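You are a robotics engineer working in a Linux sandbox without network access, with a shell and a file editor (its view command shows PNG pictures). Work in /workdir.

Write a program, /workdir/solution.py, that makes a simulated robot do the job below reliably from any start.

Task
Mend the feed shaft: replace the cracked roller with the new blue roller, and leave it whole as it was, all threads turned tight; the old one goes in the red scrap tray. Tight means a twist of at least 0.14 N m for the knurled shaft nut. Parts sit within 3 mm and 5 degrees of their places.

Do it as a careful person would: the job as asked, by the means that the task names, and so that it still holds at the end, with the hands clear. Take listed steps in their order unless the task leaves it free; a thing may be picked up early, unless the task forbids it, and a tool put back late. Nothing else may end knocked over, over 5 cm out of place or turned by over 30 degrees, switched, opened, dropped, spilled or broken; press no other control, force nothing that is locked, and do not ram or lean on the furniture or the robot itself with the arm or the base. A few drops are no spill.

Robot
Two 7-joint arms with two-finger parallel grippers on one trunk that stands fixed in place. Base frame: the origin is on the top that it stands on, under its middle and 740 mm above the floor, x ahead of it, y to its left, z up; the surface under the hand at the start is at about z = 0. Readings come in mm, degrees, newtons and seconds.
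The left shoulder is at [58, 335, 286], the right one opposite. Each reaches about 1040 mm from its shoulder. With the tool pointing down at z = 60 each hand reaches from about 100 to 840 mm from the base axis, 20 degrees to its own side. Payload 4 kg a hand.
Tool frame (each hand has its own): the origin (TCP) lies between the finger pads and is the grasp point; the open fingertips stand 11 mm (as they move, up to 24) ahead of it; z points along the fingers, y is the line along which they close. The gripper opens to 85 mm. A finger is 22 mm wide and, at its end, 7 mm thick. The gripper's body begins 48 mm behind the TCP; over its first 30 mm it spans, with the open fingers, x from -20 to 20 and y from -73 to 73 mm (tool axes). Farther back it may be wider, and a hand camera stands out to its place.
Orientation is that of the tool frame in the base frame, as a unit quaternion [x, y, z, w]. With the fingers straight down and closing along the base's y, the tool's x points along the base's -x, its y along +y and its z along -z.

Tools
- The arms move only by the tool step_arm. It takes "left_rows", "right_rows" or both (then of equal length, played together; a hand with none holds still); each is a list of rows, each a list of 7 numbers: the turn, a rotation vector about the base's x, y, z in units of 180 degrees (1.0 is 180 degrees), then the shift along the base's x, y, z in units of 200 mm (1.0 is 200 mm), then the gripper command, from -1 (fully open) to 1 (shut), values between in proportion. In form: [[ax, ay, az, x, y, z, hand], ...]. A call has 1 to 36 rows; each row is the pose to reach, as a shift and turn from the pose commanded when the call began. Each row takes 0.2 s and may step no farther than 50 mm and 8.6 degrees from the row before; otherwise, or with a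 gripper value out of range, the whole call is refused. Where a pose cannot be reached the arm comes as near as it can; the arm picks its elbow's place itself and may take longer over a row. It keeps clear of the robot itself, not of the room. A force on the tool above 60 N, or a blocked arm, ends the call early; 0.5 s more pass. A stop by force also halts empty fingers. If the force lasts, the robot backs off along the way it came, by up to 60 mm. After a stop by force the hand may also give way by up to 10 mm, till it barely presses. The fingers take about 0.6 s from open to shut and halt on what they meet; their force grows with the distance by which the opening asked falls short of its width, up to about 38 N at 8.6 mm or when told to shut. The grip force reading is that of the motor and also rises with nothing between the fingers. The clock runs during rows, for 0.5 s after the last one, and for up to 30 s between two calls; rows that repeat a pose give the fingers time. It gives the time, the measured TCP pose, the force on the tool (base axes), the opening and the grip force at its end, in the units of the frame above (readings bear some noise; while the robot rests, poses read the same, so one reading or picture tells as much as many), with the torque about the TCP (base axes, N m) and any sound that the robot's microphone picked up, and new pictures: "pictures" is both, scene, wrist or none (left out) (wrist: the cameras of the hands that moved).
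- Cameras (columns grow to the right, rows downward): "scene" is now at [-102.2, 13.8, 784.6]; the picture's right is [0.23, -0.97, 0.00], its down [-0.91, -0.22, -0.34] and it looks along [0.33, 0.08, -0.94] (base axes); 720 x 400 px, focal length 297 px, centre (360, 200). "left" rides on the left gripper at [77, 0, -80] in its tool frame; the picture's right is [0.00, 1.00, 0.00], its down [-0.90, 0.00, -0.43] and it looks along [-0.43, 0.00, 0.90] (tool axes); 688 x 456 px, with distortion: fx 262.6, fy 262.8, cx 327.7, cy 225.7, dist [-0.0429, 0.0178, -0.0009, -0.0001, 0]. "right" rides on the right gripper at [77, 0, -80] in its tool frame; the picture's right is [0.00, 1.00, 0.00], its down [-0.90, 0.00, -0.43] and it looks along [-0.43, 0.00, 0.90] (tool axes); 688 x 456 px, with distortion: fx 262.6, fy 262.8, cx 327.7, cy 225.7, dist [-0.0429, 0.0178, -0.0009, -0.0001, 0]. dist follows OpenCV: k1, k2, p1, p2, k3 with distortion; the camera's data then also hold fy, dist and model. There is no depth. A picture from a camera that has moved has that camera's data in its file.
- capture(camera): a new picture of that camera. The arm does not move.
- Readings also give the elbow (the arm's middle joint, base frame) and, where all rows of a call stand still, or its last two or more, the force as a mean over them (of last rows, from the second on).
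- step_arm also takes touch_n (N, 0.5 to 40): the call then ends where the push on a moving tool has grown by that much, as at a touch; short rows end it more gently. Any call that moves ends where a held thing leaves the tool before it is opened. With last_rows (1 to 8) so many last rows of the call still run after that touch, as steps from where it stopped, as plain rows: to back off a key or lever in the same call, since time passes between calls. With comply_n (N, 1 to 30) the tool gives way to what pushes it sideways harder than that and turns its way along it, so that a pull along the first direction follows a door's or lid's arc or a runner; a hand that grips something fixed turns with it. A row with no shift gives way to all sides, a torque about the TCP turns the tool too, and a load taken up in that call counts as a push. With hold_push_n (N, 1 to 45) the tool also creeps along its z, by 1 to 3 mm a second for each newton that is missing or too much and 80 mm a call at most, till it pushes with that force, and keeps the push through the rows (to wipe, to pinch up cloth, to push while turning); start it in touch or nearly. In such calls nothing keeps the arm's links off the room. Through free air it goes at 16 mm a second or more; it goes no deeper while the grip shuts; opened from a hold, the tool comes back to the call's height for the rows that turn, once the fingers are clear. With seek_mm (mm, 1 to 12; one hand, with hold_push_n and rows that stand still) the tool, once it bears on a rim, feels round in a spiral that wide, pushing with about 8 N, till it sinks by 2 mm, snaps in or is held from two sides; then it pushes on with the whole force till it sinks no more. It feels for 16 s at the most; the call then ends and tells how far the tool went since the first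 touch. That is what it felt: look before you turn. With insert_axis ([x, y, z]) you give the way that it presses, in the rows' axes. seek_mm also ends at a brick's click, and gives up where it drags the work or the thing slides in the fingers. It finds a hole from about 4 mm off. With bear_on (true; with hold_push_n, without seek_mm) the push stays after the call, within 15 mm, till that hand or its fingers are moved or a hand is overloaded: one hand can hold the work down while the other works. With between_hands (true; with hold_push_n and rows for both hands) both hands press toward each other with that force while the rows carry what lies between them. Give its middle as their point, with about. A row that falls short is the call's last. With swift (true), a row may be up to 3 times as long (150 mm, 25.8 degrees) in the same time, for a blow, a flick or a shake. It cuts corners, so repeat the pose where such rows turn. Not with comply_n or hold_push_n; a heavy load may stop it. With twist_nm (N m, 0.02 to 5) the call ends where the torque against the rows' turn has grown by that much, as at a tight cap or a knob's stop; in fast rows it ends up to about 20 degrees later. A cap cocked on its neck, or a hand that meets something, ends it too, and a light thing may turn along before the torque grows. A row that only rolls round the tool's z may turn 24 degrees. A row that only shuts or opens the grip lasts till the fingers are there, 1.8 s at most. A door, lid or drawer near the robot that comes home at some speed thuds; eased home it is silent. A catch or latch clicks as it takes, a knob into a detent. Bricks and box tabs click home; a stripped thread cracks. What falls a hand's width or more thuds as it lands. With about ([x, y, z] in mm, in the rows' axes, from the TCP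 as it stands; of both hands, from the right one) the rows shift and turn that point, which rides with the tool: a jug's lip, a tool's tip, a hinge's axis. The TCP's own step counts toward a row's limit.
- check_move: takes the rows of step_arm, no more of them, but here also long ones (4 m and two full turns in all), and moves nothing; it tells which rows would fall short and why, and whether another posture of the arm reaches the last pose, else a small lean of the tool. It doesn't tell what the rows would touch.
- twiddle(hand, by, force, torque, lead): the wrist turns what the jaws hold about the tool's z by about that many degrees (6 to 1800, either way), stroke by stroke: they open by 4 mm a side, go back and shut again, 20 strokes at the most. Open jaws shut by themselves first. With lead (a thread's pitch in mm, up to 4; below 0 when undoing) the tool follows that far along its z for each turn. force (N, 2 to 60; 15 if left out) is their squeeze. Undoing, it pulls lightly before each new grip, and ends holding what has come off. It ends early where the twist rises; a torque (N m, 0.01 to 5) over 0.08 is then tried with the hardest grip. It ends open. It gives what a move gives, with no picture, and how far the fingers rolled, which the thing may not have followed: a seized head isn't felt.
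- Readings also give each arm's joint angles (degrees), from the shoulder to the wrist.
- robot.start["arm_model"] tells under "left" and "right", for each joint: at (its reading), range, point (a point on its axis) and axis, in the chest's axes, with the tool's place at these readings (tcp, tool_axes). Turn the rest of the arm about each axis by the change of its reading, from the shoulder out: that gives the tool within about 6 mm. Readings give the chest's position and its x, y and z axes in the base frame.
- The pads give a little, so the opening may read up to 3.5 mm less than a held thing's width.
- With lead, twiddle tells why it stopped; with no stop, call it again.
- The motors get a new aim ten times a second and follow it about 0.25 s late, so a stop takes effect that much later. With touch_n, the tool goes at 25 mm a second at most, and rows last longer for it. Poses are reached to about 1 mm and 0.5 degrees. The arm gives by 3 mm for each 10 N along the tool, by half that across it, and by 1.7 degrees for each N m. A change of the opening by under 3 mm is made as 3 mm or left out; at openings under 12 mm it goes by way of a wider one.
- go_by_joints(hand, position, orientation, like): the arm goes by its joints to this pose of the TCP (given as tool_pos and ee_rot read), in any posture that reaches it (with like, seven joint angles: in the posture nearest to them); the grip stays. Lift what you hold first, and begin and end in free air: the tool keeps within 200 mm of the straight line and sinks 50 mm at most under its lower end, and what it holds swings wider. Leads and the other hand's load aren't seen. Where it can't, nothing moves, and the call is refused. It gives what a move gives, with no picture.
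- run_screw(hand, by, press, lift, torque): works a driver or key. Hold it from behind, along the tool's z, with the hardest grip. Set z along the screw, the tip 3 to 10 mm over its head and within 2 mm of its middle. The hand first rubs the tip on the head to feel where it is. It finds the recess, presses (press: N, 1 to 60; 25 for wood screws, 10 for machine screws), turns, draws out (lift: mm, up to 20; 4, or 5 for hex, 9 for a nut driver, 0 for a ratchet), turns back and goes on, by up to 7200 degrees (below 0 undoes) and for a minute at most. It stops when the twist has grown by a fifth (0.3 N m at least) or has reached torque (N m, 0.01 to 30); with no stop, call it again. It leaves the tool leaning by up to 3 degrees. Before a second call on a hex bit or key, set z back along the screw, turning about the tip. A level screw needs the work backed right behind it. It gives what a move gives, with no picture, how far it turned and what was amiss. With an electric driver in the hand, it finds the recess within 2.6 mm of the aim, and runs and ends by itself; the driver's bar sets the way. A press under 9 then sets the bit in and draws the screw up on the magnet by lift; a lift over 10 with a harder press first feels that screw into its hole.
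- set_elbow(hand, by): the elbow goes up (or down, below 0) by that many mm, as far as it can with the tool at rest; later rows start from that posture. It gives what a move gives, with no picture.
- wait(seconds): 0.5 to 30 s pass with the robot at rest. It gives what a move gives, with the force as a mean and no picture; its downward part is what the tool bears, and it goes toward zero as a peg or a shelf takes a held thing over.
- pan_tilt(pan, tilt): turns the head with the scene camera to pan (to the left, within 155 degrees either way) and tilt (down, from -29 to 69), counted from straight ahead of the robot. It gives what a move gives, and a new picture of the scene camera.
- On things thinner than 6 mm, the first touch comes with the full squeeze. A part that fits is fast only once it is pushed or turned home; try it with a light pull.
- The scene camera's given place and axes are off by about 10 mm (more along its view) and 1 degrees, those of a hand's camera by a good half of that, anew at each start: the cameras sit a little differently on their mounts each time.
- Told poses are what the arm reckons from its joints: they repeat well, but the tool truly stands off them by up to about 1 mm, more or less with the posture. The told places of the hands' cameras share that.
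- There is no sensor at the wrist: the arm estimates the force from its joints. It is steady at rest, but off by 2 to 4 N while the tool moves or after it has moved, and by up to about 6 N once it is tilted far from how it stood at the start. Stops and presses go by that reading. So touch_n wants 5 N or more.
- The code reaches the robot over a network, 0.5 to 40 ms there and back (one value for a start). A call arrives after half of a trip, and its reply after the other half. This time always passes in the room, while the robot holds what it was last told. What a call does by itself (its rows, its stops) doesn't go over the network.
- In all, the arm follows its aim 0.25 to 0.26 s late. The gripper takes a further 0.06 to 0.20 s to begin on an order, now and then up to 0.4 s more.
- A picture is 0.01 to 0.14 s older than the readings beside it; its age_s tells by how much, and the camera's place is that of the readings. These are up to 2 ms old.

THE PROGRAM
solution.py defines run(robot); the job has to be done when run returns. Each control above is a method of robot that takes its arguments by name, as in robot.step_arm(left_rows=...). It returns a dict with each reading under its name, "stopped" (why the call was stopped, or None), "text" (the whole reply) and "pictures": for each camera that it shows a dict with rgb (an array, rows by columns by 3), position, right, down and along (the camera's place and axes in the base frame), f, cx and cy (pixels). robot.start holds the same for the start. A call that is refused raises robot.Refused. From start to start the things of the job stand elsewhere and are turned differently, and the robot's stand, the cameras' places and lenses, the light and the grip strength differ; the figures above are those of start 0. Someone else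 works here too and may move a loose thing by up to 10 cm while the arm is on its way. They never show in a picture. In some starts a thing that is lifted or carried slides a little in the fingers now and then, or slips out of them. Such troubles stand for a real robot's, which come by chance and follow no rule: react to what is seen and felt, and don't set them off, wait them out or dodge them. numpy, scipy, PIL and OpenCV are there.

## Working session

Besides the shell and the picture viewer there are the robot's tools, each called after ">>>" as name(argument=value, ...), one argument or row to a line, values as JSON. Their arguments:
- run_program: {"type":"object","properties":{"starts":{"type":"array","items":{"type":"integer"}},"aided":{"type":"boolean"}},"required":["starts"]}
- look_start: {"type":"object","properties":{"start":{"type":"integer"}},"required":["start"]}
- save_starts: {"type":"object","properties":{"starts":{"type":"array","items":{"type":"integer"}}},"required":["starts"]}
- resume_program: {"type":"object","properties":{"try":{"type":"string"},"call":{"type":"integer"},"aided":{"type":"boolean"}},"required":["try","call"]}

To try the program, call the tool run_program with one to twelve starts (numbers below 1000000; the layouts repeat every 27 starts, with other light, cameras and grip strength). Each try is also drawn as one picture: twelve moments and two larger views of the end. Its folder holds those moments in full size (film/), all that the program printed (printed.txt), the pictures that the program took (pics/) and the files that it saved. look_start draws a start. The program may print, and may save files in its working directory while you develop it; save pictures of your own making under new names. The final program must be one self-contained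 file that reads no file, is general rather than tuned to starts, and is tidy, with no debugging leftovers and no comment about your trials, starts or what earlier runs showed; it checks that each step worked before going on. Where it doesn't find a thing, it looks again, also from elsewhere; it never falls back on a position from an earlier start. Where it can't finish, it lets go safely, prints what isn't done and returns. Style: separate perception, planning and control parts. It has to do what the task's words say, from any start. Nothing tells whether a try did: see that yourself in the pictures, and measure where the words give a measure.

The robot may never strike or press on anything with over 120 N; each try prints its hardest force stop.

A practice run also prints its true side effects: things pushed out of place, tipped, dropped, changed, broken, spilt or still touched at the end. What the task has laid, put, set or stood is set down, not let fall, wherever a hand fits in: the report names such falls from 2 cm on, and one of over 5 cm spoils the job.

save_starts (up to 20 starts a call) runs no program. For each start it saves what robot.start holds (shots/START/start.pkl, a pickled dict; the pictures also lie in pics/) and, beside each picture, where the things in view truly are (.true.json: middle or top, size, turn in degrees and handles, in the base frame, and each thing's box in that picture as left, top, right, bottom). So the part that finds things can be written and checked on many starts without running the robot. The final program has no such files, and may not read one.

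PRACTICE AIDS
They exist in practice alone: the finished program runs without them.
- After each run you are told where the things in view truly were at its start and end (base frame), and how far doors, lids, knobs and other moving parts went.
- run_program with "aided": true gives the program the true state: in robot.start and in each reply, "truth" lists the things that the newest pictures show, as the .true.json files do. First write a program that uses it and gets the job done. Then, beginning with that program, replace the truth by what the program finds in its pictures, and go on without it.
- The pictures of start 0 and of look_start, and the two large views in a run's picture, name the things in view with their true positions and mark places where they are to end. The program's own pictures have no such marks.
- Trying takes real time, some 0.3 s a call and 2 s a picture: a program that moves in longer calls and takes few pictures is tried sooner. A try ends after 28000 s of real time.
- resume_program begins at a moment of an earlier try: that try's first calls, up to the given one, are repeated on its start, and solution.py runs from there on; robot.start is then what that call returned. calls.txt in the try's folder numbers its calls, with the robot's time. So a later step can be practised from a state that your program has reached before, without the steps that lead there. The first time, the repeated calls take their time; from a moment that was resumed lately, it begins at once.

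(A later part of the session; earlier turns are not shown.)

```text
Trying again: the fingers met something over the brass bush.
[444 571s] begin right brass bush [ 78.9 149.   10.6 160.    0. ] stroke 0.0 q [ 61.  33. -44.  83.  22.  74.  54.]
[449 576s] relocate brass bush Rest(xy=array([ 79.2, 149. ]), floor=np.float64(0.0), lying=None, on_shaft=False)
Trying again: the fingers met something over the brass bush.
Not finished: the brass bush could not be brought to the shaft.
Left to do: brass bush to the shaft, belt pulley to the shaft, shaft nut to the shaft.
end 450 579.1 real 1745

start 140: the program ran to its end; ended at 598 s after 389 calls; force stops 0; side effects: none; picture: runs/014_start140/film.png
truly, at the start (base frame, mm): drive gear middle [141.0, 55.0, 41.0], turned -94.0 degrees; blue roller middle [200.0, 20.0, 12.0], turned -103.0 degrees; long spacer middle [141.0, 55.0, 103.0], turned -94.0 degrees; blue roller middle [141.0, 55.0, 132.0], turned -94.0 degrees; belt pulley middle [141.0, 55.0, 164.0], turned -94.0 degrees; knurled shaft nut middle [141.0, 55.0, 177.0], turned -94.0 degrees; cracked roller middle [141.0, 55.0, 74.0], turned -94.0 degrees; feed scrap top [141.0, -94.0, 4.0], turned 82.0 degrees; leaflet middle [436.0, 15.0, 133.0], turned -89.0 degrees; red scrap tray middle [141.0, -94.0, 15.0], turned 82.0 degrees
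truly, at the end (base frame, mm): drive gear middle [141.0, 55.0, 41.0], turned -94.0 degrees; blue roller middle [141.0, 55.0, 74.0], turned -102.0 degrees; long spacer middle [141.0, 55.0, 103.0], turned -126.0 degrees; blue roller middle [141.0, 55.0, 132.0], turned -94.0 degrees; belt pulley middle [141.0, 55.0, 164.0], turned -86.0 degrees; knurled shaft nut middle [141.0, 55.0, 177.0], turned -56.0 degrees; cracked roller middle [141.0, -93.0, 16.0], turned -94.0 degrees; feed scrap top [141.0, -94.0, 4.0], turned 82.0 degrees; red scrap tray middle [141.0, -94.0, 15.0], turned 82.0 degrees; leaflet middle [436.0, 15.0, 133.0], turned -89.0 degrees
0.9 0.3]
[252 377s] deliver DONE upper roller Rest(xy=array([141.2,  55.9]), floor=120, lying=None, on_shaft=True)
[256 380s] begin left brass bush [244.5 129.3  13.9 -70.   20. ] stroke 0.0 q [ -90.  -21. -128.  104.   -6.   80.   36.]
   fit_held 0.0
[262 386s] grasp w 16.8 out -0.3 below 14.1 (13.9) ref 0.0
[266 391s] begin left brass bush [141.3  55.6 158.1 -70.   20. ] stroke 0.0 q [ -76.  -23. -132.  101.  -12.   84.   18.]
   fit_held 0.0
[272 402s] seek 4 True -> [141.1  56.4 143.6]
[272 402s] meet_shaft 143.6
   release at [141.2  56.3 143.6] F [0.4 1.8 1.8]
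[274 404s] deliver DONE brass bush Rest(xy=array([141.2,  55.9]), floor=144, lying=None, on_shaft=True)
[278 408s] begin left belt pulley [ 255.6 -142.1    9.9  -70.     0. ] stroke 0.0 q [ -89.  -36. -133.   76.  -27.   78.   26.]
   fit_held 0.0
[284 414s] grasp w 33.7 out 0.3 below 9.9 (9.9) ref 0.0
   heard 285 thud
[285] ### DROP belt pulley at [ 255.5 -141.1  229.3  -69.9   -0.1]
Trying again: the belt pulley has slipped from the fingers.
[295 427s] relocate belt pulley Rest(xy=array([ 260.7, -134. ]), floor=np.float64(0.0), lying=None, on_shaft=False)
[295 427s] search belt pulley Rest(xy=array([ 260.7, -134. ]), floor=np.float64(0.0), lying=None, on_shaft=False)
[298 429s] begin left belt pulley [ 260.7 -134.     9.9   50.     0. ] stroke 0.0 q [ -80.  -46. -106.   77.  -44.   88.  -80.]
   fit_held 0.0
[304 436s] grasp w 32.7 out 0.5 below 9.5 (9.9) ref 0.0
[308 440s] begin left belt pulley [140.9  55.5 167.5  50.    0. ] stroke 0.0 q [-38. -30. -79. 116. -30.  73. -80.]
   fit_held 0.0
[312 445s] meet_shaft 168.4
   wobble [140.9  55.3 166.2]
   release at [141.   55.  157.2] F [0.8 0.2 0.9]
[317 454s] deliver DONE belt pulley Rest(xy=array([141.2,  55.9]), floor=158, lying=None, on_shaft=True)
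[321 459s] begin left shaft nut [260.1 -66.9  10.5 -40.    0. ] stroke 0.0 q [ -84.  -30. -124.   90.  -26.   74.    4.]
   fit_held 0.0
[327 465s] grasp w 27.1 out -0.4 below 10.6 (10.5) ref 0.0
[331 470s] begin left shaft nut [141.5  55.6 181.6 -40.    0. ] stroke 70.0 q [ -49.   -6. -113.  116.   -6.   62.  -21.]
   fit_held -0.13333333333333333
[335 474s] meet_shaft 177.8
[379 590s] tighten 0.31 az -12.5
[386 596s] tighten 0.28 az -12.5
   find_on_shaft 171
[387 596s] deliver DONE shaft nut Rest(xy=array([141.2,  55.9]), floor=np.float64(171.0), lying=None, on_shaft=True)
Done: the new roller is on the shaft, the nut is tight, and the cracked roller is in the tray.
end 389 598.4 real 1582

start 143: the program ran to its end; ended at 615 s after 407 calls; force stops 0; side effects: none; picture: runs/014_start143/film.png
truly, at the start (base frame, mm): drive gear middle [68.0, 152.0, 41.0], turned -92.0 degrees; blue roller middle [105.0, -15.0, 12.0], turned 24.0 degrees; blue roller middle [68.0, 152.0, 132.0], turned -92.0 degrees; belt pulley middle [68.0, 152.0, 164.0], turned -92.0 degrees; knurled shaft nut middle [68.0, 152.0, 177.0], turned -92.0 degrees; cracked roller middle [68.0, 152.0, 74.0], turned -92.0 degrees; feed scrap top [100.0, -139.0, 4.0], turned -92.0 degrees; leaflet middle [359.0, 31.0, 133.0], turned -110.0 degrees
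truly, at the end (base frame, mm): drive gear middle [68.0, 152.0, 41.0], turned -93.0 degrees; blue roller middle [68.0, 152.0, 74.0], turned 25.0 degrees; blue roller middle [68.0, 152.0, 132.0], turned -91.0 degrees; belt pulley middle [68.0, 152.0, 164.0], turned -92.0 degrees; knurled shaft nut middle [68.0, 152.0, 177.0], turned 5.0 degrees; cracked roller middle [97.0, -138.0, 16.0], turned 47.0 degrees; feed scrap top [100.0, -139.0, 4.0], turned -92.0 degrees; leaflet middle [359.0, 31.0, 133.0], turned -110.0 degrees; red scrap tray middle [100.0, -139.0, 15.0], turned -92.0 degrees
bble [ 66.7 152.  166.4]
   release at [ 66.6 152.5 119.7] F [0.4 0.1 3.1]
[267 408s] deliver DONE upper roller Rest(xy=array([ 66.9, 152.2]), floor=120, lying=None, on_shaft=True)
[271 412s] begin right brass bush [210.1 205.5  10.6 -40.    0. ] stroke 0.0 q [  77.   36.    6.   66.   -3.   77. -112.]
   fit_held 0.0
[277 417s] grasp w 17.7 out -0.5 below 10.2 (10.6) ref 0.0
[278] ### DROP brass bush at [210.  206.   59.1 -40.1  -0.3]
Trying again: the brass bush has slipped from the fingers.
[288 429s] relocate brass bush Rest(xy=array([209.5, 206. ]), floor=np.float64(0.0), lying=None, on_shaft=False)
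[288 429s] search brass bush Rest(xy=array([209.5, 206. ]), floor=np.float64(0.0), lying=None, on_shaft=False)
[291 431s] begin right brass bush [209.5 206.   10.6 -20.    0. ] stroke 0.0 q [ 75.  36.   2.  66.  -2.  77. -93.]
   fit_held 0.0
[297 436s] grasp w 16.8 out -0.3 below 9.7 (10.6) ref 0.0
[301 441s] begin right brass bush [ 67.1 152.2 153.7 -20.    0. ] stroke 0.0 q [  89.   26.    1.   84.   -1.   70. -108.]
   fit_held 0.2666666666666667
[304 445s] meet_shaft 161.3
   release at [ 67.1 152.2 143.5] F [-1.1 -2.   1.3]
[307 449s] deliver DONE brass bush Rest(xy=array([ 66.9, 152.2]), floor=144, lying=None, on_shaft=True)
[311 452s] begin right belt pulley [172.8  72.6   9.9 -20.    0. ] stroke 0.0 q [ 76.  18.   2.  96.  -1.  65. -93.]
   fit_held 0.0
[318 460s] grasp w 33.3 out 0.2 below 9.8 (9.9) ref 0.0
[322 464s] begin right belt pulley [ 66.7 152.3 167.8 -20.    0. ] stroke 0.0 q [  88.   26.   -0.   84.   -0.   70. -109.]
   fit_held 0.2666666666666667
[326 469s] meet_shaft 168.8
   wobble [ 67.1 152.1 166.1]
   release at [ 67.2 152.1 157.6] F [ 0.2 -0.3  2.3]
[331 478s] deliver DONE belt pulley Rest(xy=array([ 66.9, 152.2]), floor=158, lying=None, on_shaft=True)
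[335 481s] begin right shaft nut [161.9 148.4  10.5   0.    0. ] stroke 0.0 q [ 75.  28.  -4.  82.   2.  71. -79.]
   fit_held 0.0
[341 487s] grasp w 27.9 out -0.2 below 10.5 (10.5) ref 0.0
[345 491s] begin right shaft nut [ 67.1 152.2 181.5   0.    0. ] stroke 60.0 q [ 86.  27.  -5.  84.   2.  70. -90.]
   fit_held 0.2666666666666667
[349 495s] meet_shaft 178.0
[397 607s] tighten 0.26 az -12.5
[404 613s] tighten 0.40 az -12.5
   find_on_shaft 171
[405 613s] deliver DONE shaft nut Rest(xy=array([ 66.9, 152.2]), floor=np.float64(171.0), lying=None, on_shaft=True)
Done: the new roller is on the shaft, the nut is tight, and the cracked roller is in the tray.
end 407 615.2 real 1673

start 145: the program ran to its end; ended at 623 s after 416 calls; force stops 0; side effects: none; picture: runs/014_start145/film.png
truly, at the start (base frame, mm): drive gear middle [170.0, 152.0, 41.0], turned -92.0 degrees; blue roller middle [116.0, 27.0, 12.0], turned 159.0 degrees; long spacer middle [170.0, 152.0, 103.0], turned -92.0 degrees; blue roller middle [170.0, 152.0, 132.0], turned -92.0 degrees; belt pulley middle [170.0, 152.0, 164.0], turned -92.0 degrees; knurled shaft nut middle [170.0, 152.0, 177.0], turned -92.0 degrees; cracked roller middle [170.0, 152.0, 74.0], turned -92.0 degrees; feed scrap top [201.0, -139.0, 4.0], turned -92.0 degrees; leaflet middle [486.0, 61.0, 133.0], turned -101.0 degrees; red scrap tray middle [201.0, -139.0, 15.0], turned -92.0 degrees
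truly, at the end (base frame, mm): drive gear middle [170.0, 152.0, 41.0], turned -92.0 degrees; blue roller middle [170.0, 153.0, 74.0], turned 159.0 degrees; long spacer middle [171.0, 153.0, 103.0], turned -74.0 degrees; blue roller middle [171.0, 153.0, 132.0], turned -151.0 degrees; belt pulley middle [171.0, 153.0, 164.0], turned -122.0 degrees; knurled shaft nut middle [170.0, 152.0, 177.0], turned 131.0 degrees; cracked roller middle [204.0, -140.0, 16.0], turned -92.0 degrees; feed scrap top [201.0, -139.0, 4.0], turned -92.0 degrees; leaflet middle [486.0, 61.0, 133.0], turned -101.0 degrees; red scrap tray middle [201.0, -139.0, 15.0], turned -92.0 degrees
 on_shaft=True)
[277 405s] begin right brass bush [ 66.2 150.5  10.6 -60.    0. ] stroke 0.0 q [  79.   27.  -16.   84.    8.   70. -156.]
   fit_held -0.13333333333333333
[283 411s] grasp w 17.1 out 0.2 below 10.0 (10.6) ref -0.13333333333333333
   heard 284 thud
[284] ### DROP brass bush at [ 67.4 150.5 229.1 -60.3  -0.1]
Trying again: the brass bush has slipped from the fingers.
[294 424s] relocate brass bush Rest(xy=array([ 84.3, 100.3]), floor=np.float64(0.0), lying=None, on_shaft=False)
[294 424s] search brass bush Rest(xy=array([ 84.3, 100.3]), floor=np.float64(0.0), lying=None, on_shaft=False)
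[297 428s] begin right brass bush [ 84.3 100.3  10.6 -50.    0. ] stroke 0.0 q [  78.   21.  -12.   94.    4.   66. -141.]
   fit_held 0.0
[303 433s] grasp w 18.0 out 0.2 below 10.3 (10.6) ref 0.0
[307 438s] begin right brass bush [170.9 152.6 154.3 -50.    0. ] stroke 0.0 q [  71.   29.  -10.   81.    5.   71. -131.]
   fit_held 0.0
[311 442s] meet_shaft 168.4
   wobble [171.2 152.1 166.3]
   release at [170.3 152.2 143.5] F [ 0.3 -0.8  1.1]
[316 453s] deliver DONE brass bush Rest(xy=array([171. , 152.4]), floor=144, lying=None, on_shaft=True)
[320 456s] begin right belt pulley [262.7 218.6   9.9 -50.    0. ] stroke 0.0 q [  66.   41.   -6.   58.    4.   81. -122.]
   fit_held -0.2666666666666667
[327 462s] grasp w 33.3 out -0.2 below 9.5 (9.9) ref -0.2666666666666667
[331 467s] begin right belt pulley [171.1 152.3 167.5 -50.    0. ] stroke 0.0 q [  72.   28.   -8.   81.    4.   71. -130.]
   fit_held 0.0
[334 471s] meet_shaft 161.8
   release at [170.7 152.6 157.3] F [-0.7  1.1  1.6]
[337 474s] deliver DONE belt pulley Rest(xy=array([171. , 152.4]), floor=158, lying=None, on_shaft=True)
[341 479s] begin right shaft nut [259.2  68.5  10.5  20.    0. ] stroke 0.0 q [ 48.  23. -22.  91.   9.  68. -52.]
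   fit_held -0.13333333333333333
[347 485s] grasp w 27.6 out -0.1 below 10.5 (10.5) ref -0.13333333333333333
[351 490s] begin right shaft nut [171.1 152.5 181.5  20.    0. ] stroke 70.0 q [ 63.  30. -23.  80.  12.  72. -66.]
   fit_held -0.2666666666666667
[355 494s] meet_shaft 178.4
[396 598s] tighten 0.39 az -5.0
[399 600s] tighten 0.20 az -2.5
[408 615s] tighten 0.35 az -7.5
[413 620s] tighten 0.47 az -7.5
   find_on_shaft 171
[414 620s] deliver DONE shaft nut Rest(xy=array([171. , 152.4]), floor=np.float64(171.0), lying=None, on_shaft=True)
Done: the new roller is on the shaft, the nut is tight, and the cracked roller is in the tray.
end 416 623.0 real 1679

start 147: the program ran to its end; ended at 588 s after 402 calls; force stops 0; side effects: none; picture: runs/014_start147/film.png
truly, at the start (base frame, mm): drive gear middle [148.0, 121.0, 41.0], turned -87.0 degrees; blue roller middle [36.0, -89.0, 12.0], turned -78.0 degrees; long spacer middle [148.0, 121.0, 103.0], turned -87.0 degrees; blue roller middle [148.0, 121.0, 132.0], turned -87.0 degrees; belt pulley middle [148.0, 121.0, 164.0], turned -87.0 degrees; knurled shaft nut middle [148.0, 121.0, 177.0], turned -87.0 degrees; cracked roller middle [148.0, 121.0, 74.0], turned -87.0 degrees; feed scrap top [202.0, -167.0, 4.0], turned -87.0 degrees; leaflet middle [430.0, 117.0, 133.0], turned -78.0 degrees
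truly, at the end (base frame, mm): drive gear middle [148.0, 121.0, 41.0], turned -87.0 degrees; blue roller middle [148.0, 121.0, 74.0], turned -78.0 degrees; long spacer middle [148.0, 121.0, 103.0], turned -84.0 degrees; blue roller middle [148.0, 121.0, 132.0], turned -109.0 degrees; belt pulley middle [148.0, 121.0, 164.0], turned -95.0 degrees; knurled shaft nut middle [148.0, 121.0, 177.0], turned -5.0 degrees; cracked roller middle [202.0, -166.0, 16.0], turned -57.0 degrees; feed scrap top [202.0, -167.0, 4.0], turned -87.0 degrees; leaflet middle [430.0, 117.0, 133.0], turned -78.0 degrees; red scrap tray middle [202.0, -167.0, 15.0], turned -87.0 degrees
one, on_shaft=False)
Trying again: the upper roller is not where it was.
[262 368s] begin left upper roller [210.1  28.3  16.1 -20.   20. ] stroke 0.0 q [ -92.  -30. -122.   96.  -28.   89.   -4.]
   fit_held 0.0
[269 375s] grasp w 30.1 out -0.5 below 15.5 (16.1) ref 0.0
[273 380s] begin left upper roller [148.6 120.2 135.5 -50.   20. ] stroke 0.0 q [ -77.  -16. -124.  111.  -11.   80.    8.]
   fit_held -0.13333333333333333
[277 385s] meet_shaft 168.9
   wobble [148.2 120.3 166.4]
   release at [148.1 120.5 119.9] F [-0.5  0.1  2.1]
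[282 396s] deliver DONE upper roller Rest(xy=array([148.2, 120.6]), floor=120, lying=None, on_shaft=True)
[286 400s] begin left brass bush [156.1  -2.7  13.9 -50.   20. ] stroke 0.0 q [ -81.  -31. -128.   91.  -23.   90.    7.]
   fit_held 0.0
[292 406s] grasp w 17.6 out -0.2 below 13.3 (13.9) ref 0.0
[296 410s] begin left brass bush [148.4 120.4 157.3 -50.   20. ] stroke 0.0 q [ -75.  -16. -121.  111.  -12.   81.    9.]
   fit_held 0.13333333333333333
[299 414s] meet_shaft 162.1
   release at [148.4 120.6 143.7] F [-2.1  2.9  2.4]
[302 418s] deliver DONE brass bush Rest(xy=array([148.2, 120.6]), floor=144, lying=None, on_shaft=True)
[306 421s] begin left belt pulley [254.9 122.6  13.2 -50.   20. ] stroke 0.0 q [ -94.  -26. -122.  101.  -14.   84.   27.]
   fit_held 0.0
[312 428s] grasp w 33.3 out -0.0 below 13.4 (13.2) ref 0.0
[316 432s] begin left belt pulley [148.3 120.5 171.4 -50.   20. ] stroke 0.0 q [ -74.  -16. -120.  111.  -12.   81.    9.]
   fit_held 0.13333333333333333
[321 438s] meet_shaft 168.4
   wobble [148.2 121.  168.4]
   wobble [148.1 120.8 165.2]
   release at [147.8 120.6 156.7] F [-1.2  2.7  0.6]
[328 452s] deliver DONE belt pulley Rest(xy=array([148.2, 120.6]), floor=158, lying=None, on_shaft=True)
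[332 455s] begin left shaft nut [275.5  18.2  10.5 -50.    0. ] stroke 0.0 q [ -83.  -23. -119.  102.  -21.   69.   20.]
   fit_held -0.13333333333333333
[339 462s] grasp w 27.2 out -0.1 below 10.3 (10.5) ref -0.13333333333333333
[343 467s] begin left shaft nut [148.3 120.5 181.3 -50.    0. ] stroke 70.0 q [ -56.    9. -126.  124.    8.   62.  -24.]
   fit_held 0.0
[347 471s] meet_shaft 178.3
[391 578s] tighten 0.34 az -12.5
[399 585s] tighten 0.54 az -15.0
   find_on_shaft 171
[400 585s] deliver DONE shaft nut Rest(xy=array([148.2, 120.6]), floor=np.float64(171.0), lying=None, on_shaft=True)
Done: the new roller is on the shaft, the nut is tight, and the cracked roller is in the tray.
end 402 587.7 real 1596

start 150: the program ran to its end; ended at 284 s after 193 calls; force stops 0; side effects: none; picture: runs/014_start150/film.png
truly, at the start (base frame, mm): drive gear middle [194.0, 208.0, 41.0], turned -97.0 degrees; blue roller middle [91.0, -21.0, 12.0], turned -95.0 degrees; long spacer middle [194.0, 208.0, 103.0], turned -97.0 degrees; blue roller middle [194.0, 208.0, 132.0], turned -97.0 degrees; belt pulley middle [194.0, 208.0, 164.0], turned -97.0 degrees; knurled shaft nut middle [194.0, 208.0, 177.0], turned -97.0 degrees; cracked roller middle [194.0, 208.0, 74.0], turned -97.0 degrees; feed scrap top [200.0, -85.0, 4.0], turned -97.0 degrees; leaflet middle [491.0, 200.0, 133.0], turned -97.0 degrees; red scrap tray middle [200.0, -85.0, 15.0], turned -97.0 degrees
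truly, at the end (base frame, mm): drive gear middle [194.0, 208.0, 41.0], turned -92.0 degrees; short spacer middle [194.0, 208.0, 54.0], turned -92.0 degrees; blue roller middle [91.0, -21.0, 12.0], turned -95.0 degrees; long spacer middle [259.0, 46.0, 17.0], turned -134.0 degrees; blue roller middle [100.0, 120.0, 12.0], turned -115.0 degrees; brass bush middle [281.0, 119.0, 7.0], turned -117.0 degrees; belt pulley middle [188.0, 97.0, 6.0], turned -96.0 degrees; knurled shaft nut middle [288.0, 194.0, 6.0], turned -72.0 degrees; cracked roller middle [198.0, -83.0, 16.0], turned -92.0 degrees; feed scrap top [200.0, -85.0, 4.0], turned -97.0 degrees; red scrap tray middle [200.0, -85.0, 15.0], turned -97.0 degrees; leaflet middle [491.0, 200.0, 133.0], turned -97.0 degrees
ONE brass bush Rest(xy=array([281.4, 119. ]), floor=0.0, lying=None, on_shaft=False)
[135 207s] begin right upper roller [193.8 207.7 132.8  40.    0. ] stroke 0.0 q [ 64.  39. -24.  66.  15.  79. -46.]
[138 212s] grasp w 28.8 out 0.0 below 12.8 (12.8) ref None
[143 218s] begin right upper roller [100.6 120.5  12.8  20.    0. ] stroke 0.0 q [ 69.  25. -22.  89.  10.  69. -74.]
   release at [101.2 120.7  -1. ] F [-0.4 -1.2  1.1]
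[151 227s] deliver DONE upper roller Rest(xy=array([100.2, 120.3]), floor=0.0, lying=None, on_shaft=False)
[155 231s] begin right long spacer [193.8 207.7 105.5 -10.   30. ] stroke 0.0 q [ 50.  45. -21.  62. -15.  84. -74.]
[158 236s] grasp w 16.1 out 0.0 below 19.5 (19.5) ref None
[163 244s] begin right long spacer [259.3  45.4  19.5 -50.   30. ] stroke 0.0 q [ 27.  19. -16. 105. -30.  59. -76.]
   release at [259.5  45.8  -0.4] F [-1.  -1.5  1.3]
[171 253s] deliver DONE long spacer Rest(xy=array([259. ,  46.5]), floor=0.0, lying=None, on_shaft=False)
[175 258s] begin right cracked roller [193.8 207.7  78.3 -10.   30. ] stroke 0.0 q [ 50.  45. -21.  62. -14.  83. -74.]
[178 263s] grasp w 29.4 out 0.0 below 16.3 (16.3) ref None
[183 272s] begin right cracked roller [197.9 -83.3  20.3 -10.   30. ] stroke 0.0 q [ 20.  17. -21. 109. -17.  76. -43.]
   release at [198.7 -82.9   3.8] F [ 0.  -1.4  1.7]
[192 281s] deliver DONE cracked roller Rest(xy=array([197.8, -82.6]), floor=4.0, lying=None, on_shaft=False)
Trying again: there is no free way for the left arm.
Trying again: there is no free way for the left arm.
Trying again: there is no free way for the left arm.
Trying again: there is no free way for the left arm.
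Trying again: there is no free way for the left arm.
Trying again: there is no free way for the left arm.
Trying again: there is no free way for the left arm.
Trying again: there is no free way for the left arm.
Trying again: there is no free way for the left arm.
Trying again: there is no free way for the left arm.
Trying again: there is no free way for the left arm.
Trying again: there is no free way for the left arm.
Trying again: there is no free way for the left arm.
Trying again: there is no free way for the left arm.
Trying again: there is no free way for the left arm.
Not finished: the new roller could not be brought to the shaft.
Left to do: new roller to the shaft, long spacer to the shaft, upper roller to the shaft, brass bush to the shaft, belt pulley to the shaft, shaft nut to the shaft.
end 193 283.5 real 794

start 153: the program ran to its end; ended at 190 s after 143 calls; force stops 0; side effects: none; picture: runs/014_start153/film.png
truly, at the start (base frame, mm): drive gear middle [173.0, -267.0, 41.0], turned -46.0 degrees; blue roller middle [211.0, -526.0, 12.0], turned 150.0 degrees; blue roller middle [173.0, -267.0, 132.0], turned -46.0 degrees; belt pulley middle [173.0, -267.0, 164.0], turned -46.0 degrees; knurled shaft nut middle [173.0, -267.0, 177.0], turned -46.0 degrees; cracked roller middle [173.0, -267.0, 74.0], turned -46.0 degrees; feed scrap top [286.0, -350.0, 4.0], turned -48.0 degrees; leaflet middle [359.0, -18.0, 133.0], turned -31.0 degrees; red scrap tray middle [286.0, -350.0, 15.0], turned -48.0 degrees
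truly, at the end (base frame, mm): drive gear middle [173.0, -267.0, 41.0], turned -46.0 degrees; short spacer middle [173.0, -267.0, 54.0], turned -46.0 degrees; blue roller middle [211.0, -526.0, 12.0], turned 150.0 degrees; long spacer middle [173.0, -267.0, 103.0], turned -46.0 degrees; blue roller middle [173.0, -267.0, 132.0], turned -46.0 degrees; brass bush middle [173.0, -267.0, 151.0], turned -46.0 degrees; belt pulley middle [173.0, -267.0, 164.0], turned -46.0 degrees; knurled shaft nut middle [173.0, -267.0, 177.0], turned -46.0 degrees; cracked roller middle [173.0, -267.0, 74.0], turned -46.0 degrees; feed scrap top [286.0, -350.0, 4.0], turned -48.0 degrees; leaflet middle [359.0, -18.0, 133.0], turned -31.0 degrees
[3 4s] survey shaft [ 174.6 -267.   -41.3] tray [ 283.9 -349.5  131.3] leaf [355.5 -17.6 -30.1] table [ 326.7 -130.   -35.3] spare None hand left
[25 27s] calibrate [-6.79, 0.64, -1.91, -0.38, 0.04, -0.3] [ 173.  -266.3] views 5
[25 27s] measure_shaft shaft [ 173.  -266.3  -47.7] tray [ 285.4 -346.8  132. ] leaf [353.9 -16.9 -30.1] table [ 325.1 -129.3  -35.3] spare None hand left
   check 76 left hand would fall short: row 1, 2, 3 (row 1: the arm would meet the other arm; short by 241.0 mm and 1.0 degrees; no clear posture reaches the last pose from here)
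   check 77 left hand would fall short: row 1, 2 (row 1: the arm would meet the other arm; short by 192.0 mm and 11.0 degrees; no clear posture reaches the last pose from here; it does with the tool turned by [-4.0, -30.0, 0.0] degrees about the base axes)
Trying again: there is no free way for the right arm.
Not finished: the new roller was not found.
Left to do: shaft nut to the table, belt pulley to the table, brass bush to the table, upper roller to the table, long spacer to the table, cracked roller to the tray, new roller to the shaft, long spacer to the shaft, upper roller to the shaft, brass bush to the shaft, belt pulley to the shaft, shaft nut to the shaft.
end 143 189.6 real 486

start 155: the program ran to its end; ended at 390 s after 275 calls; force stops 0; side effects: vr feed lower on the floor; picture: runs/014_start155/film.png
truly, at the start (base frame, mm): drive gear middle [155.0, -9.0, 41.0], turned -92.0 degrees; blue roller middle [146.0, 98.0, 12.0], turned -141.0 degrees; long spacer middle [155.0, -9.0, 103.0], turned -92.0 degrees; blue roller middle [155.0, -9.0, 132.0], turned -92.0 degrees; belt pulley middle [155.0, -9.0, 164.0], turned -92.0 degrees; knurled shaft nut middle [155.0, -9.0, 177.0], turned -92.0 degrees; cracked roller middle [155.0, -9.0, 74.0], turned -92.0 degrees; feed scrap top [187.0, -141.0, 4.0], turned -118.0 degrees; leaflet middle [451.0, 61.0, 133.0], turned -86.0 degrees
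truly, at the end (base frame, mm): 

[137 212s] begin left upper roller [  55.4 -174.4   12.8  -30.     0. ] stroke 0.0 q [119.  35.  49.  80. -26.  77. -38.]
   release at [  55.6 -174.7    0.5] F [-1.1 -0.2  1.4]
[145 221s] deliver DONE upper roller Rest(xy=array([  59.1, -169.7]), floor=0.0, lying=None, on_shaft=False)
[149 226s] begin left long spacer [160.5 -12.3 105.5 -30.   30. ] stroke 0.0 q [ 79.  31.  29.  88. -24.  94. -15.]
[152 230s] grasp w 15.2 out 0.0 below 19.5 (19.5) ref None
[157 238s] begin left long spacer [263.5  70.   19.5 -50.   30. ] stroke 0.0 q [ 69.  32.  29.  87. -10.  95.  12.]
   release at [264.1  69.1  -0.1] F [2.4 0.6 1.3]
[165 247s] deliver DONE long spacer Rest(xy=array([270.2,  70.9]), floor=0.0, lying=None, on_shaft=False)
[169 251s] begin left cracked roller [160.5 -12.3  78.3 -30.   30. ] stroke 0.0 q [ 78.  31.  28.  88. -24.  94. -15.]
[172 257s] grasp w 30.0 out 0.0 below 16.3 (16.3) ref None
[177 265s] begin left cracked roller [ 190.2 -139.9   20.3  -30.    30. ] stroke 0.0 q [ 75.  48.  27.  56. -31. 108. -24.]
   release at [ 190.8 -140.1    3.5] F [ 1.3  0.7 -0.1]
[186 274s] deliver DONE cracked roller Rest(xy=array([ 195.1, -136. ]), floor=4.0, lying=None, on_shaft=False)
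[190 278s] begin left new roller [148.5  89.4  16.3  10.   30. ] stroke 0.0 q [ 70.  11.  35. 118. -28.  78. -32.]
   fit_held -2.9333333333333336
[198 286s] grasp w 28.3 out -1.7 below 16.4 (16.3) ref -2.9333333333333336
[202 290s] begin left new roller [162.1 -12.   78.4  10.   30. ] stroke 0.0 q [ 73.  22.  32. 103. -35.  81. -39.]
   fit_held -2.4000000000000004
[207 311s] seek 4 False -> [157.5 -15.  180.2]
   heard 208 thud
[208] ### DROP new roller at [161.3 -13.4 203.2  12.5  30. ]
   heard 209 thud, thud, thud
Trying again: the new roller has slipped from the fingers.
   find_on_shaft None
[218 322s] relocate brass bush Rest(xy=array([ 305.2, -142.9]), floor=np.float64(0.0), lying=None, on_shaft=False)
[218 322s] relocate long spacer Rest(xy=array([258.4,  79.9]), floor=np.float64(0.0), lying=None, on_shaft=False)
[247 357s] relocate brass bush Rest(xy=array([ 302.9, -161.5]), floor=np.float64(0.0), lying=None, on_shaft=False)
[271 385s] relocate brass bush Rest(xy=array([ 316., -152.]), floor=np.float64(0.0), lying=None, on_shaft=False)
Not finished: the new roller was not found.
Left to do: new roller to the shaft, long spacer to the shaft, upper roller to the shaft, brass bush to the shaft, belt pulley to the shaft, shaft nut to the shaft.
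end 275 389.6 real 1029

start 157: the program ran to its end; ended at 677 s after 445 calls; force stops 0; side effects: none; picture: runs/014_start157/film.png
truly, at the start (base frame, mm): drive gear middle [160.0, 100.0, 41.0], turned -90.0 degrees; blue roller middle [243.0, 54.0, 12.0], turned -89.0 degrees; long spacer middle [160.0, 100.0, 103.0], turned -90.0 degrees; blue roller middle [160.0, 100.0, 132.0], turned -90.0 degrees; belt pulley middle [160.0, 100.0, 164.0], turned -90.0 degrees; knurled shaft nut middle [160.0, 100.0, 177.0], turned -90.0 degrees; cracked roller middle [160.0, 100.0, 74.0], turned -90.0 degrees; feed scrap top [201.0, -190.0, 4.0], turned -90.0 degrees; leaflet middle [384.0, 120.0, 133.0], turned -87.0 degrees
truly, at the end (base frame, mm): 
iver DONE belt pulley Rest(xy=array([160.4,  99.9]), floor=158, lying=None, on_shaft=True)
[309 472s] begin right shaft nut [ 70.1 171.9  10.5  30.    0. ] stroke 0.0 q [ 74.  32. -25.  78.  13.  73. -70.]
[315 479s] relocate shaft nut Rest(xy=array([128.2, 233.4]), floor=np.float64(0.0), lying=None, on_shaft=False)
Trying again: the shaft nut is not where it was.
   check 317 right hand would fall short: row 2 (row 2: the arm would meet the other arm; short by 4.0 mm and 1.0 degrees; no clear posture reaches the last pose from here; it does with the tool turned by [15.0, -3.0, 0.0] degrees about the base axes)
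Trying again: there is no free way for the right arm.
[321 486s] begin right shaft nut [128.2 233.4  10.5 -30.    0. ] stroke 0.0 q [  78.   39.  -10.   63.    6.   79. -117.]
   fit_held -0.13333333333333333
[327 492s] grasp w 27.1 out -0.3 below 10.9 (10.5) ref -0.13333333333333333
Trying again: the right arm fell short.
Trying again: the right arm fell short.
Trying again: the right arm fell short.
   heard 333 thud
[333] ### DROP shaft nut at [160.2  99.5 228.8  -0.1  -0.1]
Trying again: the shaft nut has slipped from the fingers.
   find_on_shaft None
[344 507s] relocate shaft nut Rest(xy=array([151.9, 341.8]), floor=np.float64(0.0), lying=None, on_shaft=False)
[344 507s] search shaft nut Rest(xy=array([151.9, 341.8]), floor=np.float64(0.0), lying=None, on_shaft=False)
[347 509s] begin right shaft nut [151.9 341.8  13.8 -30.   20. ] stroke 0.0 q [  61.   50.  -14.   45.   -9.   82. -100.]
   fit_held -0.13333333333333333
[354 516s] grasp w 27.1 out -0.9 below 13.8 (13.8) ref -0.13333333333333333
[358 521s] begin right shaft nut [174.5 218.7  13.8 -40.   20. ] stroke 0.0 q [  58.   33.  -16.   78.  -11.   63. -106.]
   release at [174.  219.8  -0.3] F [-1.7  0.1 -1.6]
[372 540s] begin right shaft nut [175.2 219.3  10.5  20.    0. ] stroke 0.0 q [ 68.  39. -20.  64.  13.  79. -67.]
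   fit_held 0.0
[380 547s] grasp w 27.1 out -0.6 below 10.0 (10.5) ref 0.0
[384 552s] begin right shaft nut [161.  100.1 181.   20.    0. ] stroke 70.0 q [ 62.  23. -22.  92.   9.  67. -65.]
   fit_held -0.13333333333333333
[390 557s] meet_shaft 178.3
[435 667s] tighten 0.35 az -15.0
[442 673s] tighten 0.27 az -12.5
   find_on_shaft 171
[443 673s] deliver DONE shaft nut Rest(xy=array([160.4,  99.9]), floor=np.float64(171.0), lying=None, on_shaft=True)
Done: the new roller is on the shaft, the nut is tight, and the cracked roller is in the tray.
end 445 676.5 real 1869

start 160: the program ran to its end; ended at 822 s after 633 calls; force stops 0; side effects: none; picture: runs/014_start160/film.png
truly, at the start (base frame, mm): drive gear middle [173.0, 168.0, 41.0], turned -91.0 degrees; blue roller middle [101.0, 245.0, 12.0], turned -20.0 degrees; long spacer middle [173.0, 168.0, 103.0], turned -91.0 degrees; blue roller middle [173.0, 168.0, 132.0], turned -91.0 degrees; brass bush middle [173.0, 168.0, 151.0], turned -91.0 degrees; belt pulley middle [173.0, 168.0, 164.0], turned -91.0 degrees; knurled shaft nut middle [173.0, 168.0, 177.0], turned -91.0 degrees; cracked roller middle [173.0, 168.0, 74.0], turned -91.0 degrees; feed scrap top [207.0, -123.0, 4.0], turned -91.0 degrees; leaflet middle [354.0, 254.0, 133.0], turned -84.0 degrees; red scrap tray middle [207.0, -123.0, 15.0], turned -91.0 degrees
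truly, at the end (base frame, mm): drive gear middle [173.0, 168.0, 41.0], turned -91.0 degrees; blue roller middle [173.0, 168.0, 74.0], turned -61.0 degrees; long spacer middle [173.0, 168.0, 103.0], turned -6.0 degrees; blue roller middle [173.0, 168.0, 132.0], turned -87.0 degrees; brass bush middle [173.0, 168.0, 151.0], turned -80.0 degrees; belt pulley middle [173.0, 168.0, 164.0], turned -122.0 degrees; knurled shaft nut middle [169.0, 58.0, 6.0], turned -11.0 degrees; cracked roller middle [208.0, -123.0, 16.0], turned -51.0 degrees; feed scrap top [207.0, -123.0, 4.0], turned -91.0 degrees; red scrap tray middle [207.0, -123.0, 15.0], turned -91.0 degrees; leaflet middle [354.0, 254.0, 133.0], turned -84.0 degrees
 nut Rest(xy=array([169.9,  57.6]), floor=np.float64(0.0), lying=None, on_shaft=False)
[541 719s] begin right shaft nut [169.9  57.6  10.5 150.    0. ] stroke 0.0 q [ 60.  18. -18.  98.   6.  65.  70.]
[547 726s] relocate shaft nut None
Trying again: the shaft nut is not where it was.
[555 736s] relocate shaft nut Rest(xy=array([169.6,  58. ]), floor=np.float64(0.0), lying=None, on_shaft=False)
[555 736s] search shaft nut Rest(xy=array([169.6,  58. ]), floor=np.float64(0.0), lying=None, on_shaft=False)
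[558 738s] begin right shaft nut [169.6  58.   10.5 150.    0. ] stroke 0.0 q [ 62.  17. -15.  98.   5.  65.  71.]
[564 745s] relocate shaft nut None
Trying again: the shaft nut is not where it was.
[572 754s] relocate shaft nut Rest(xy=array([169.6,  58. ]), floor=np.float64(0.0), lying=None, on_shaft=False)
[572 754s] search shaft nut Rest(xy=array([169.6,  58. ]), floor=np.float64(0.0), lying=None, on_shaft=False)
[575 756s] begin right shaft nut [169.6  58.   10.5 150.    0. ] stroke 0.0 q [ 64.  17. -13.  99.   4.  64.  72.]
[581 763s] relocate shaft nut None
Trying again: the shaft nut is not where it was.
[589 773s] relocate shaft nut Rest(xy=array([169.7,  58.2]), floor=np.float64(0.0), lying=None, on_shaft=False)
[589 773s] search shaft nut Rest(xy=array([169.7,  58.2]), floor=np.float64(0.0), lying=None, on_shaft=False)
[592 775s] begin right shaft nut [169.7  58.2  10.5 150.    0. ] stroke 0.0 q [ 66.  17. -11.  99.   4.  64.  72.]
[598 782s] relocate shaft nut None
Trying again: the shaft nut is not where it was.
[606 791s] relocate shaft nut Rest(xy=array([169.6,  58.1]), floor=np.float64(0.0), lying=None, on_shaft=False)
[606 791s] search shaft nut Rest(xy=array([169.6,  58.1]), floor=np.float64(0.0), lying=None, on_shaft=False)
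[609 794s] begin right shaft nut [169.6  58.1  10.5 150.    0. ] stroke 0.0 q [69. 17. -7. 99.  2. 64. 74.]
[615 800s] relocate shaft nut None
Trying again: the shaft nut is not where it was.
[623 810s] relocate shaft nut Rest(xy=array([169.5,  58. ]), floor=np.float64(0.0), lying=None, on_shaft=False)
[623 810s] search shaft nut Rest(xy=array([169.5,  58. ]), floor=np.float64(0.0), lying=None, on_shaft=False)
[626 812s] begin right shaft nut [169.5  58.   10.5 150.    0. ] stroke 0.0 q [71. 17. -4. 99.  1. 65. 75.]
[632 819s] relocate shaft nut None
Trying again: the shaft nut is not where it was.
Not finished: the shaft nut could not be brought to the shaft.
Left to do: shaft nut to the shaft.
end 633 822.0 real 2093
```

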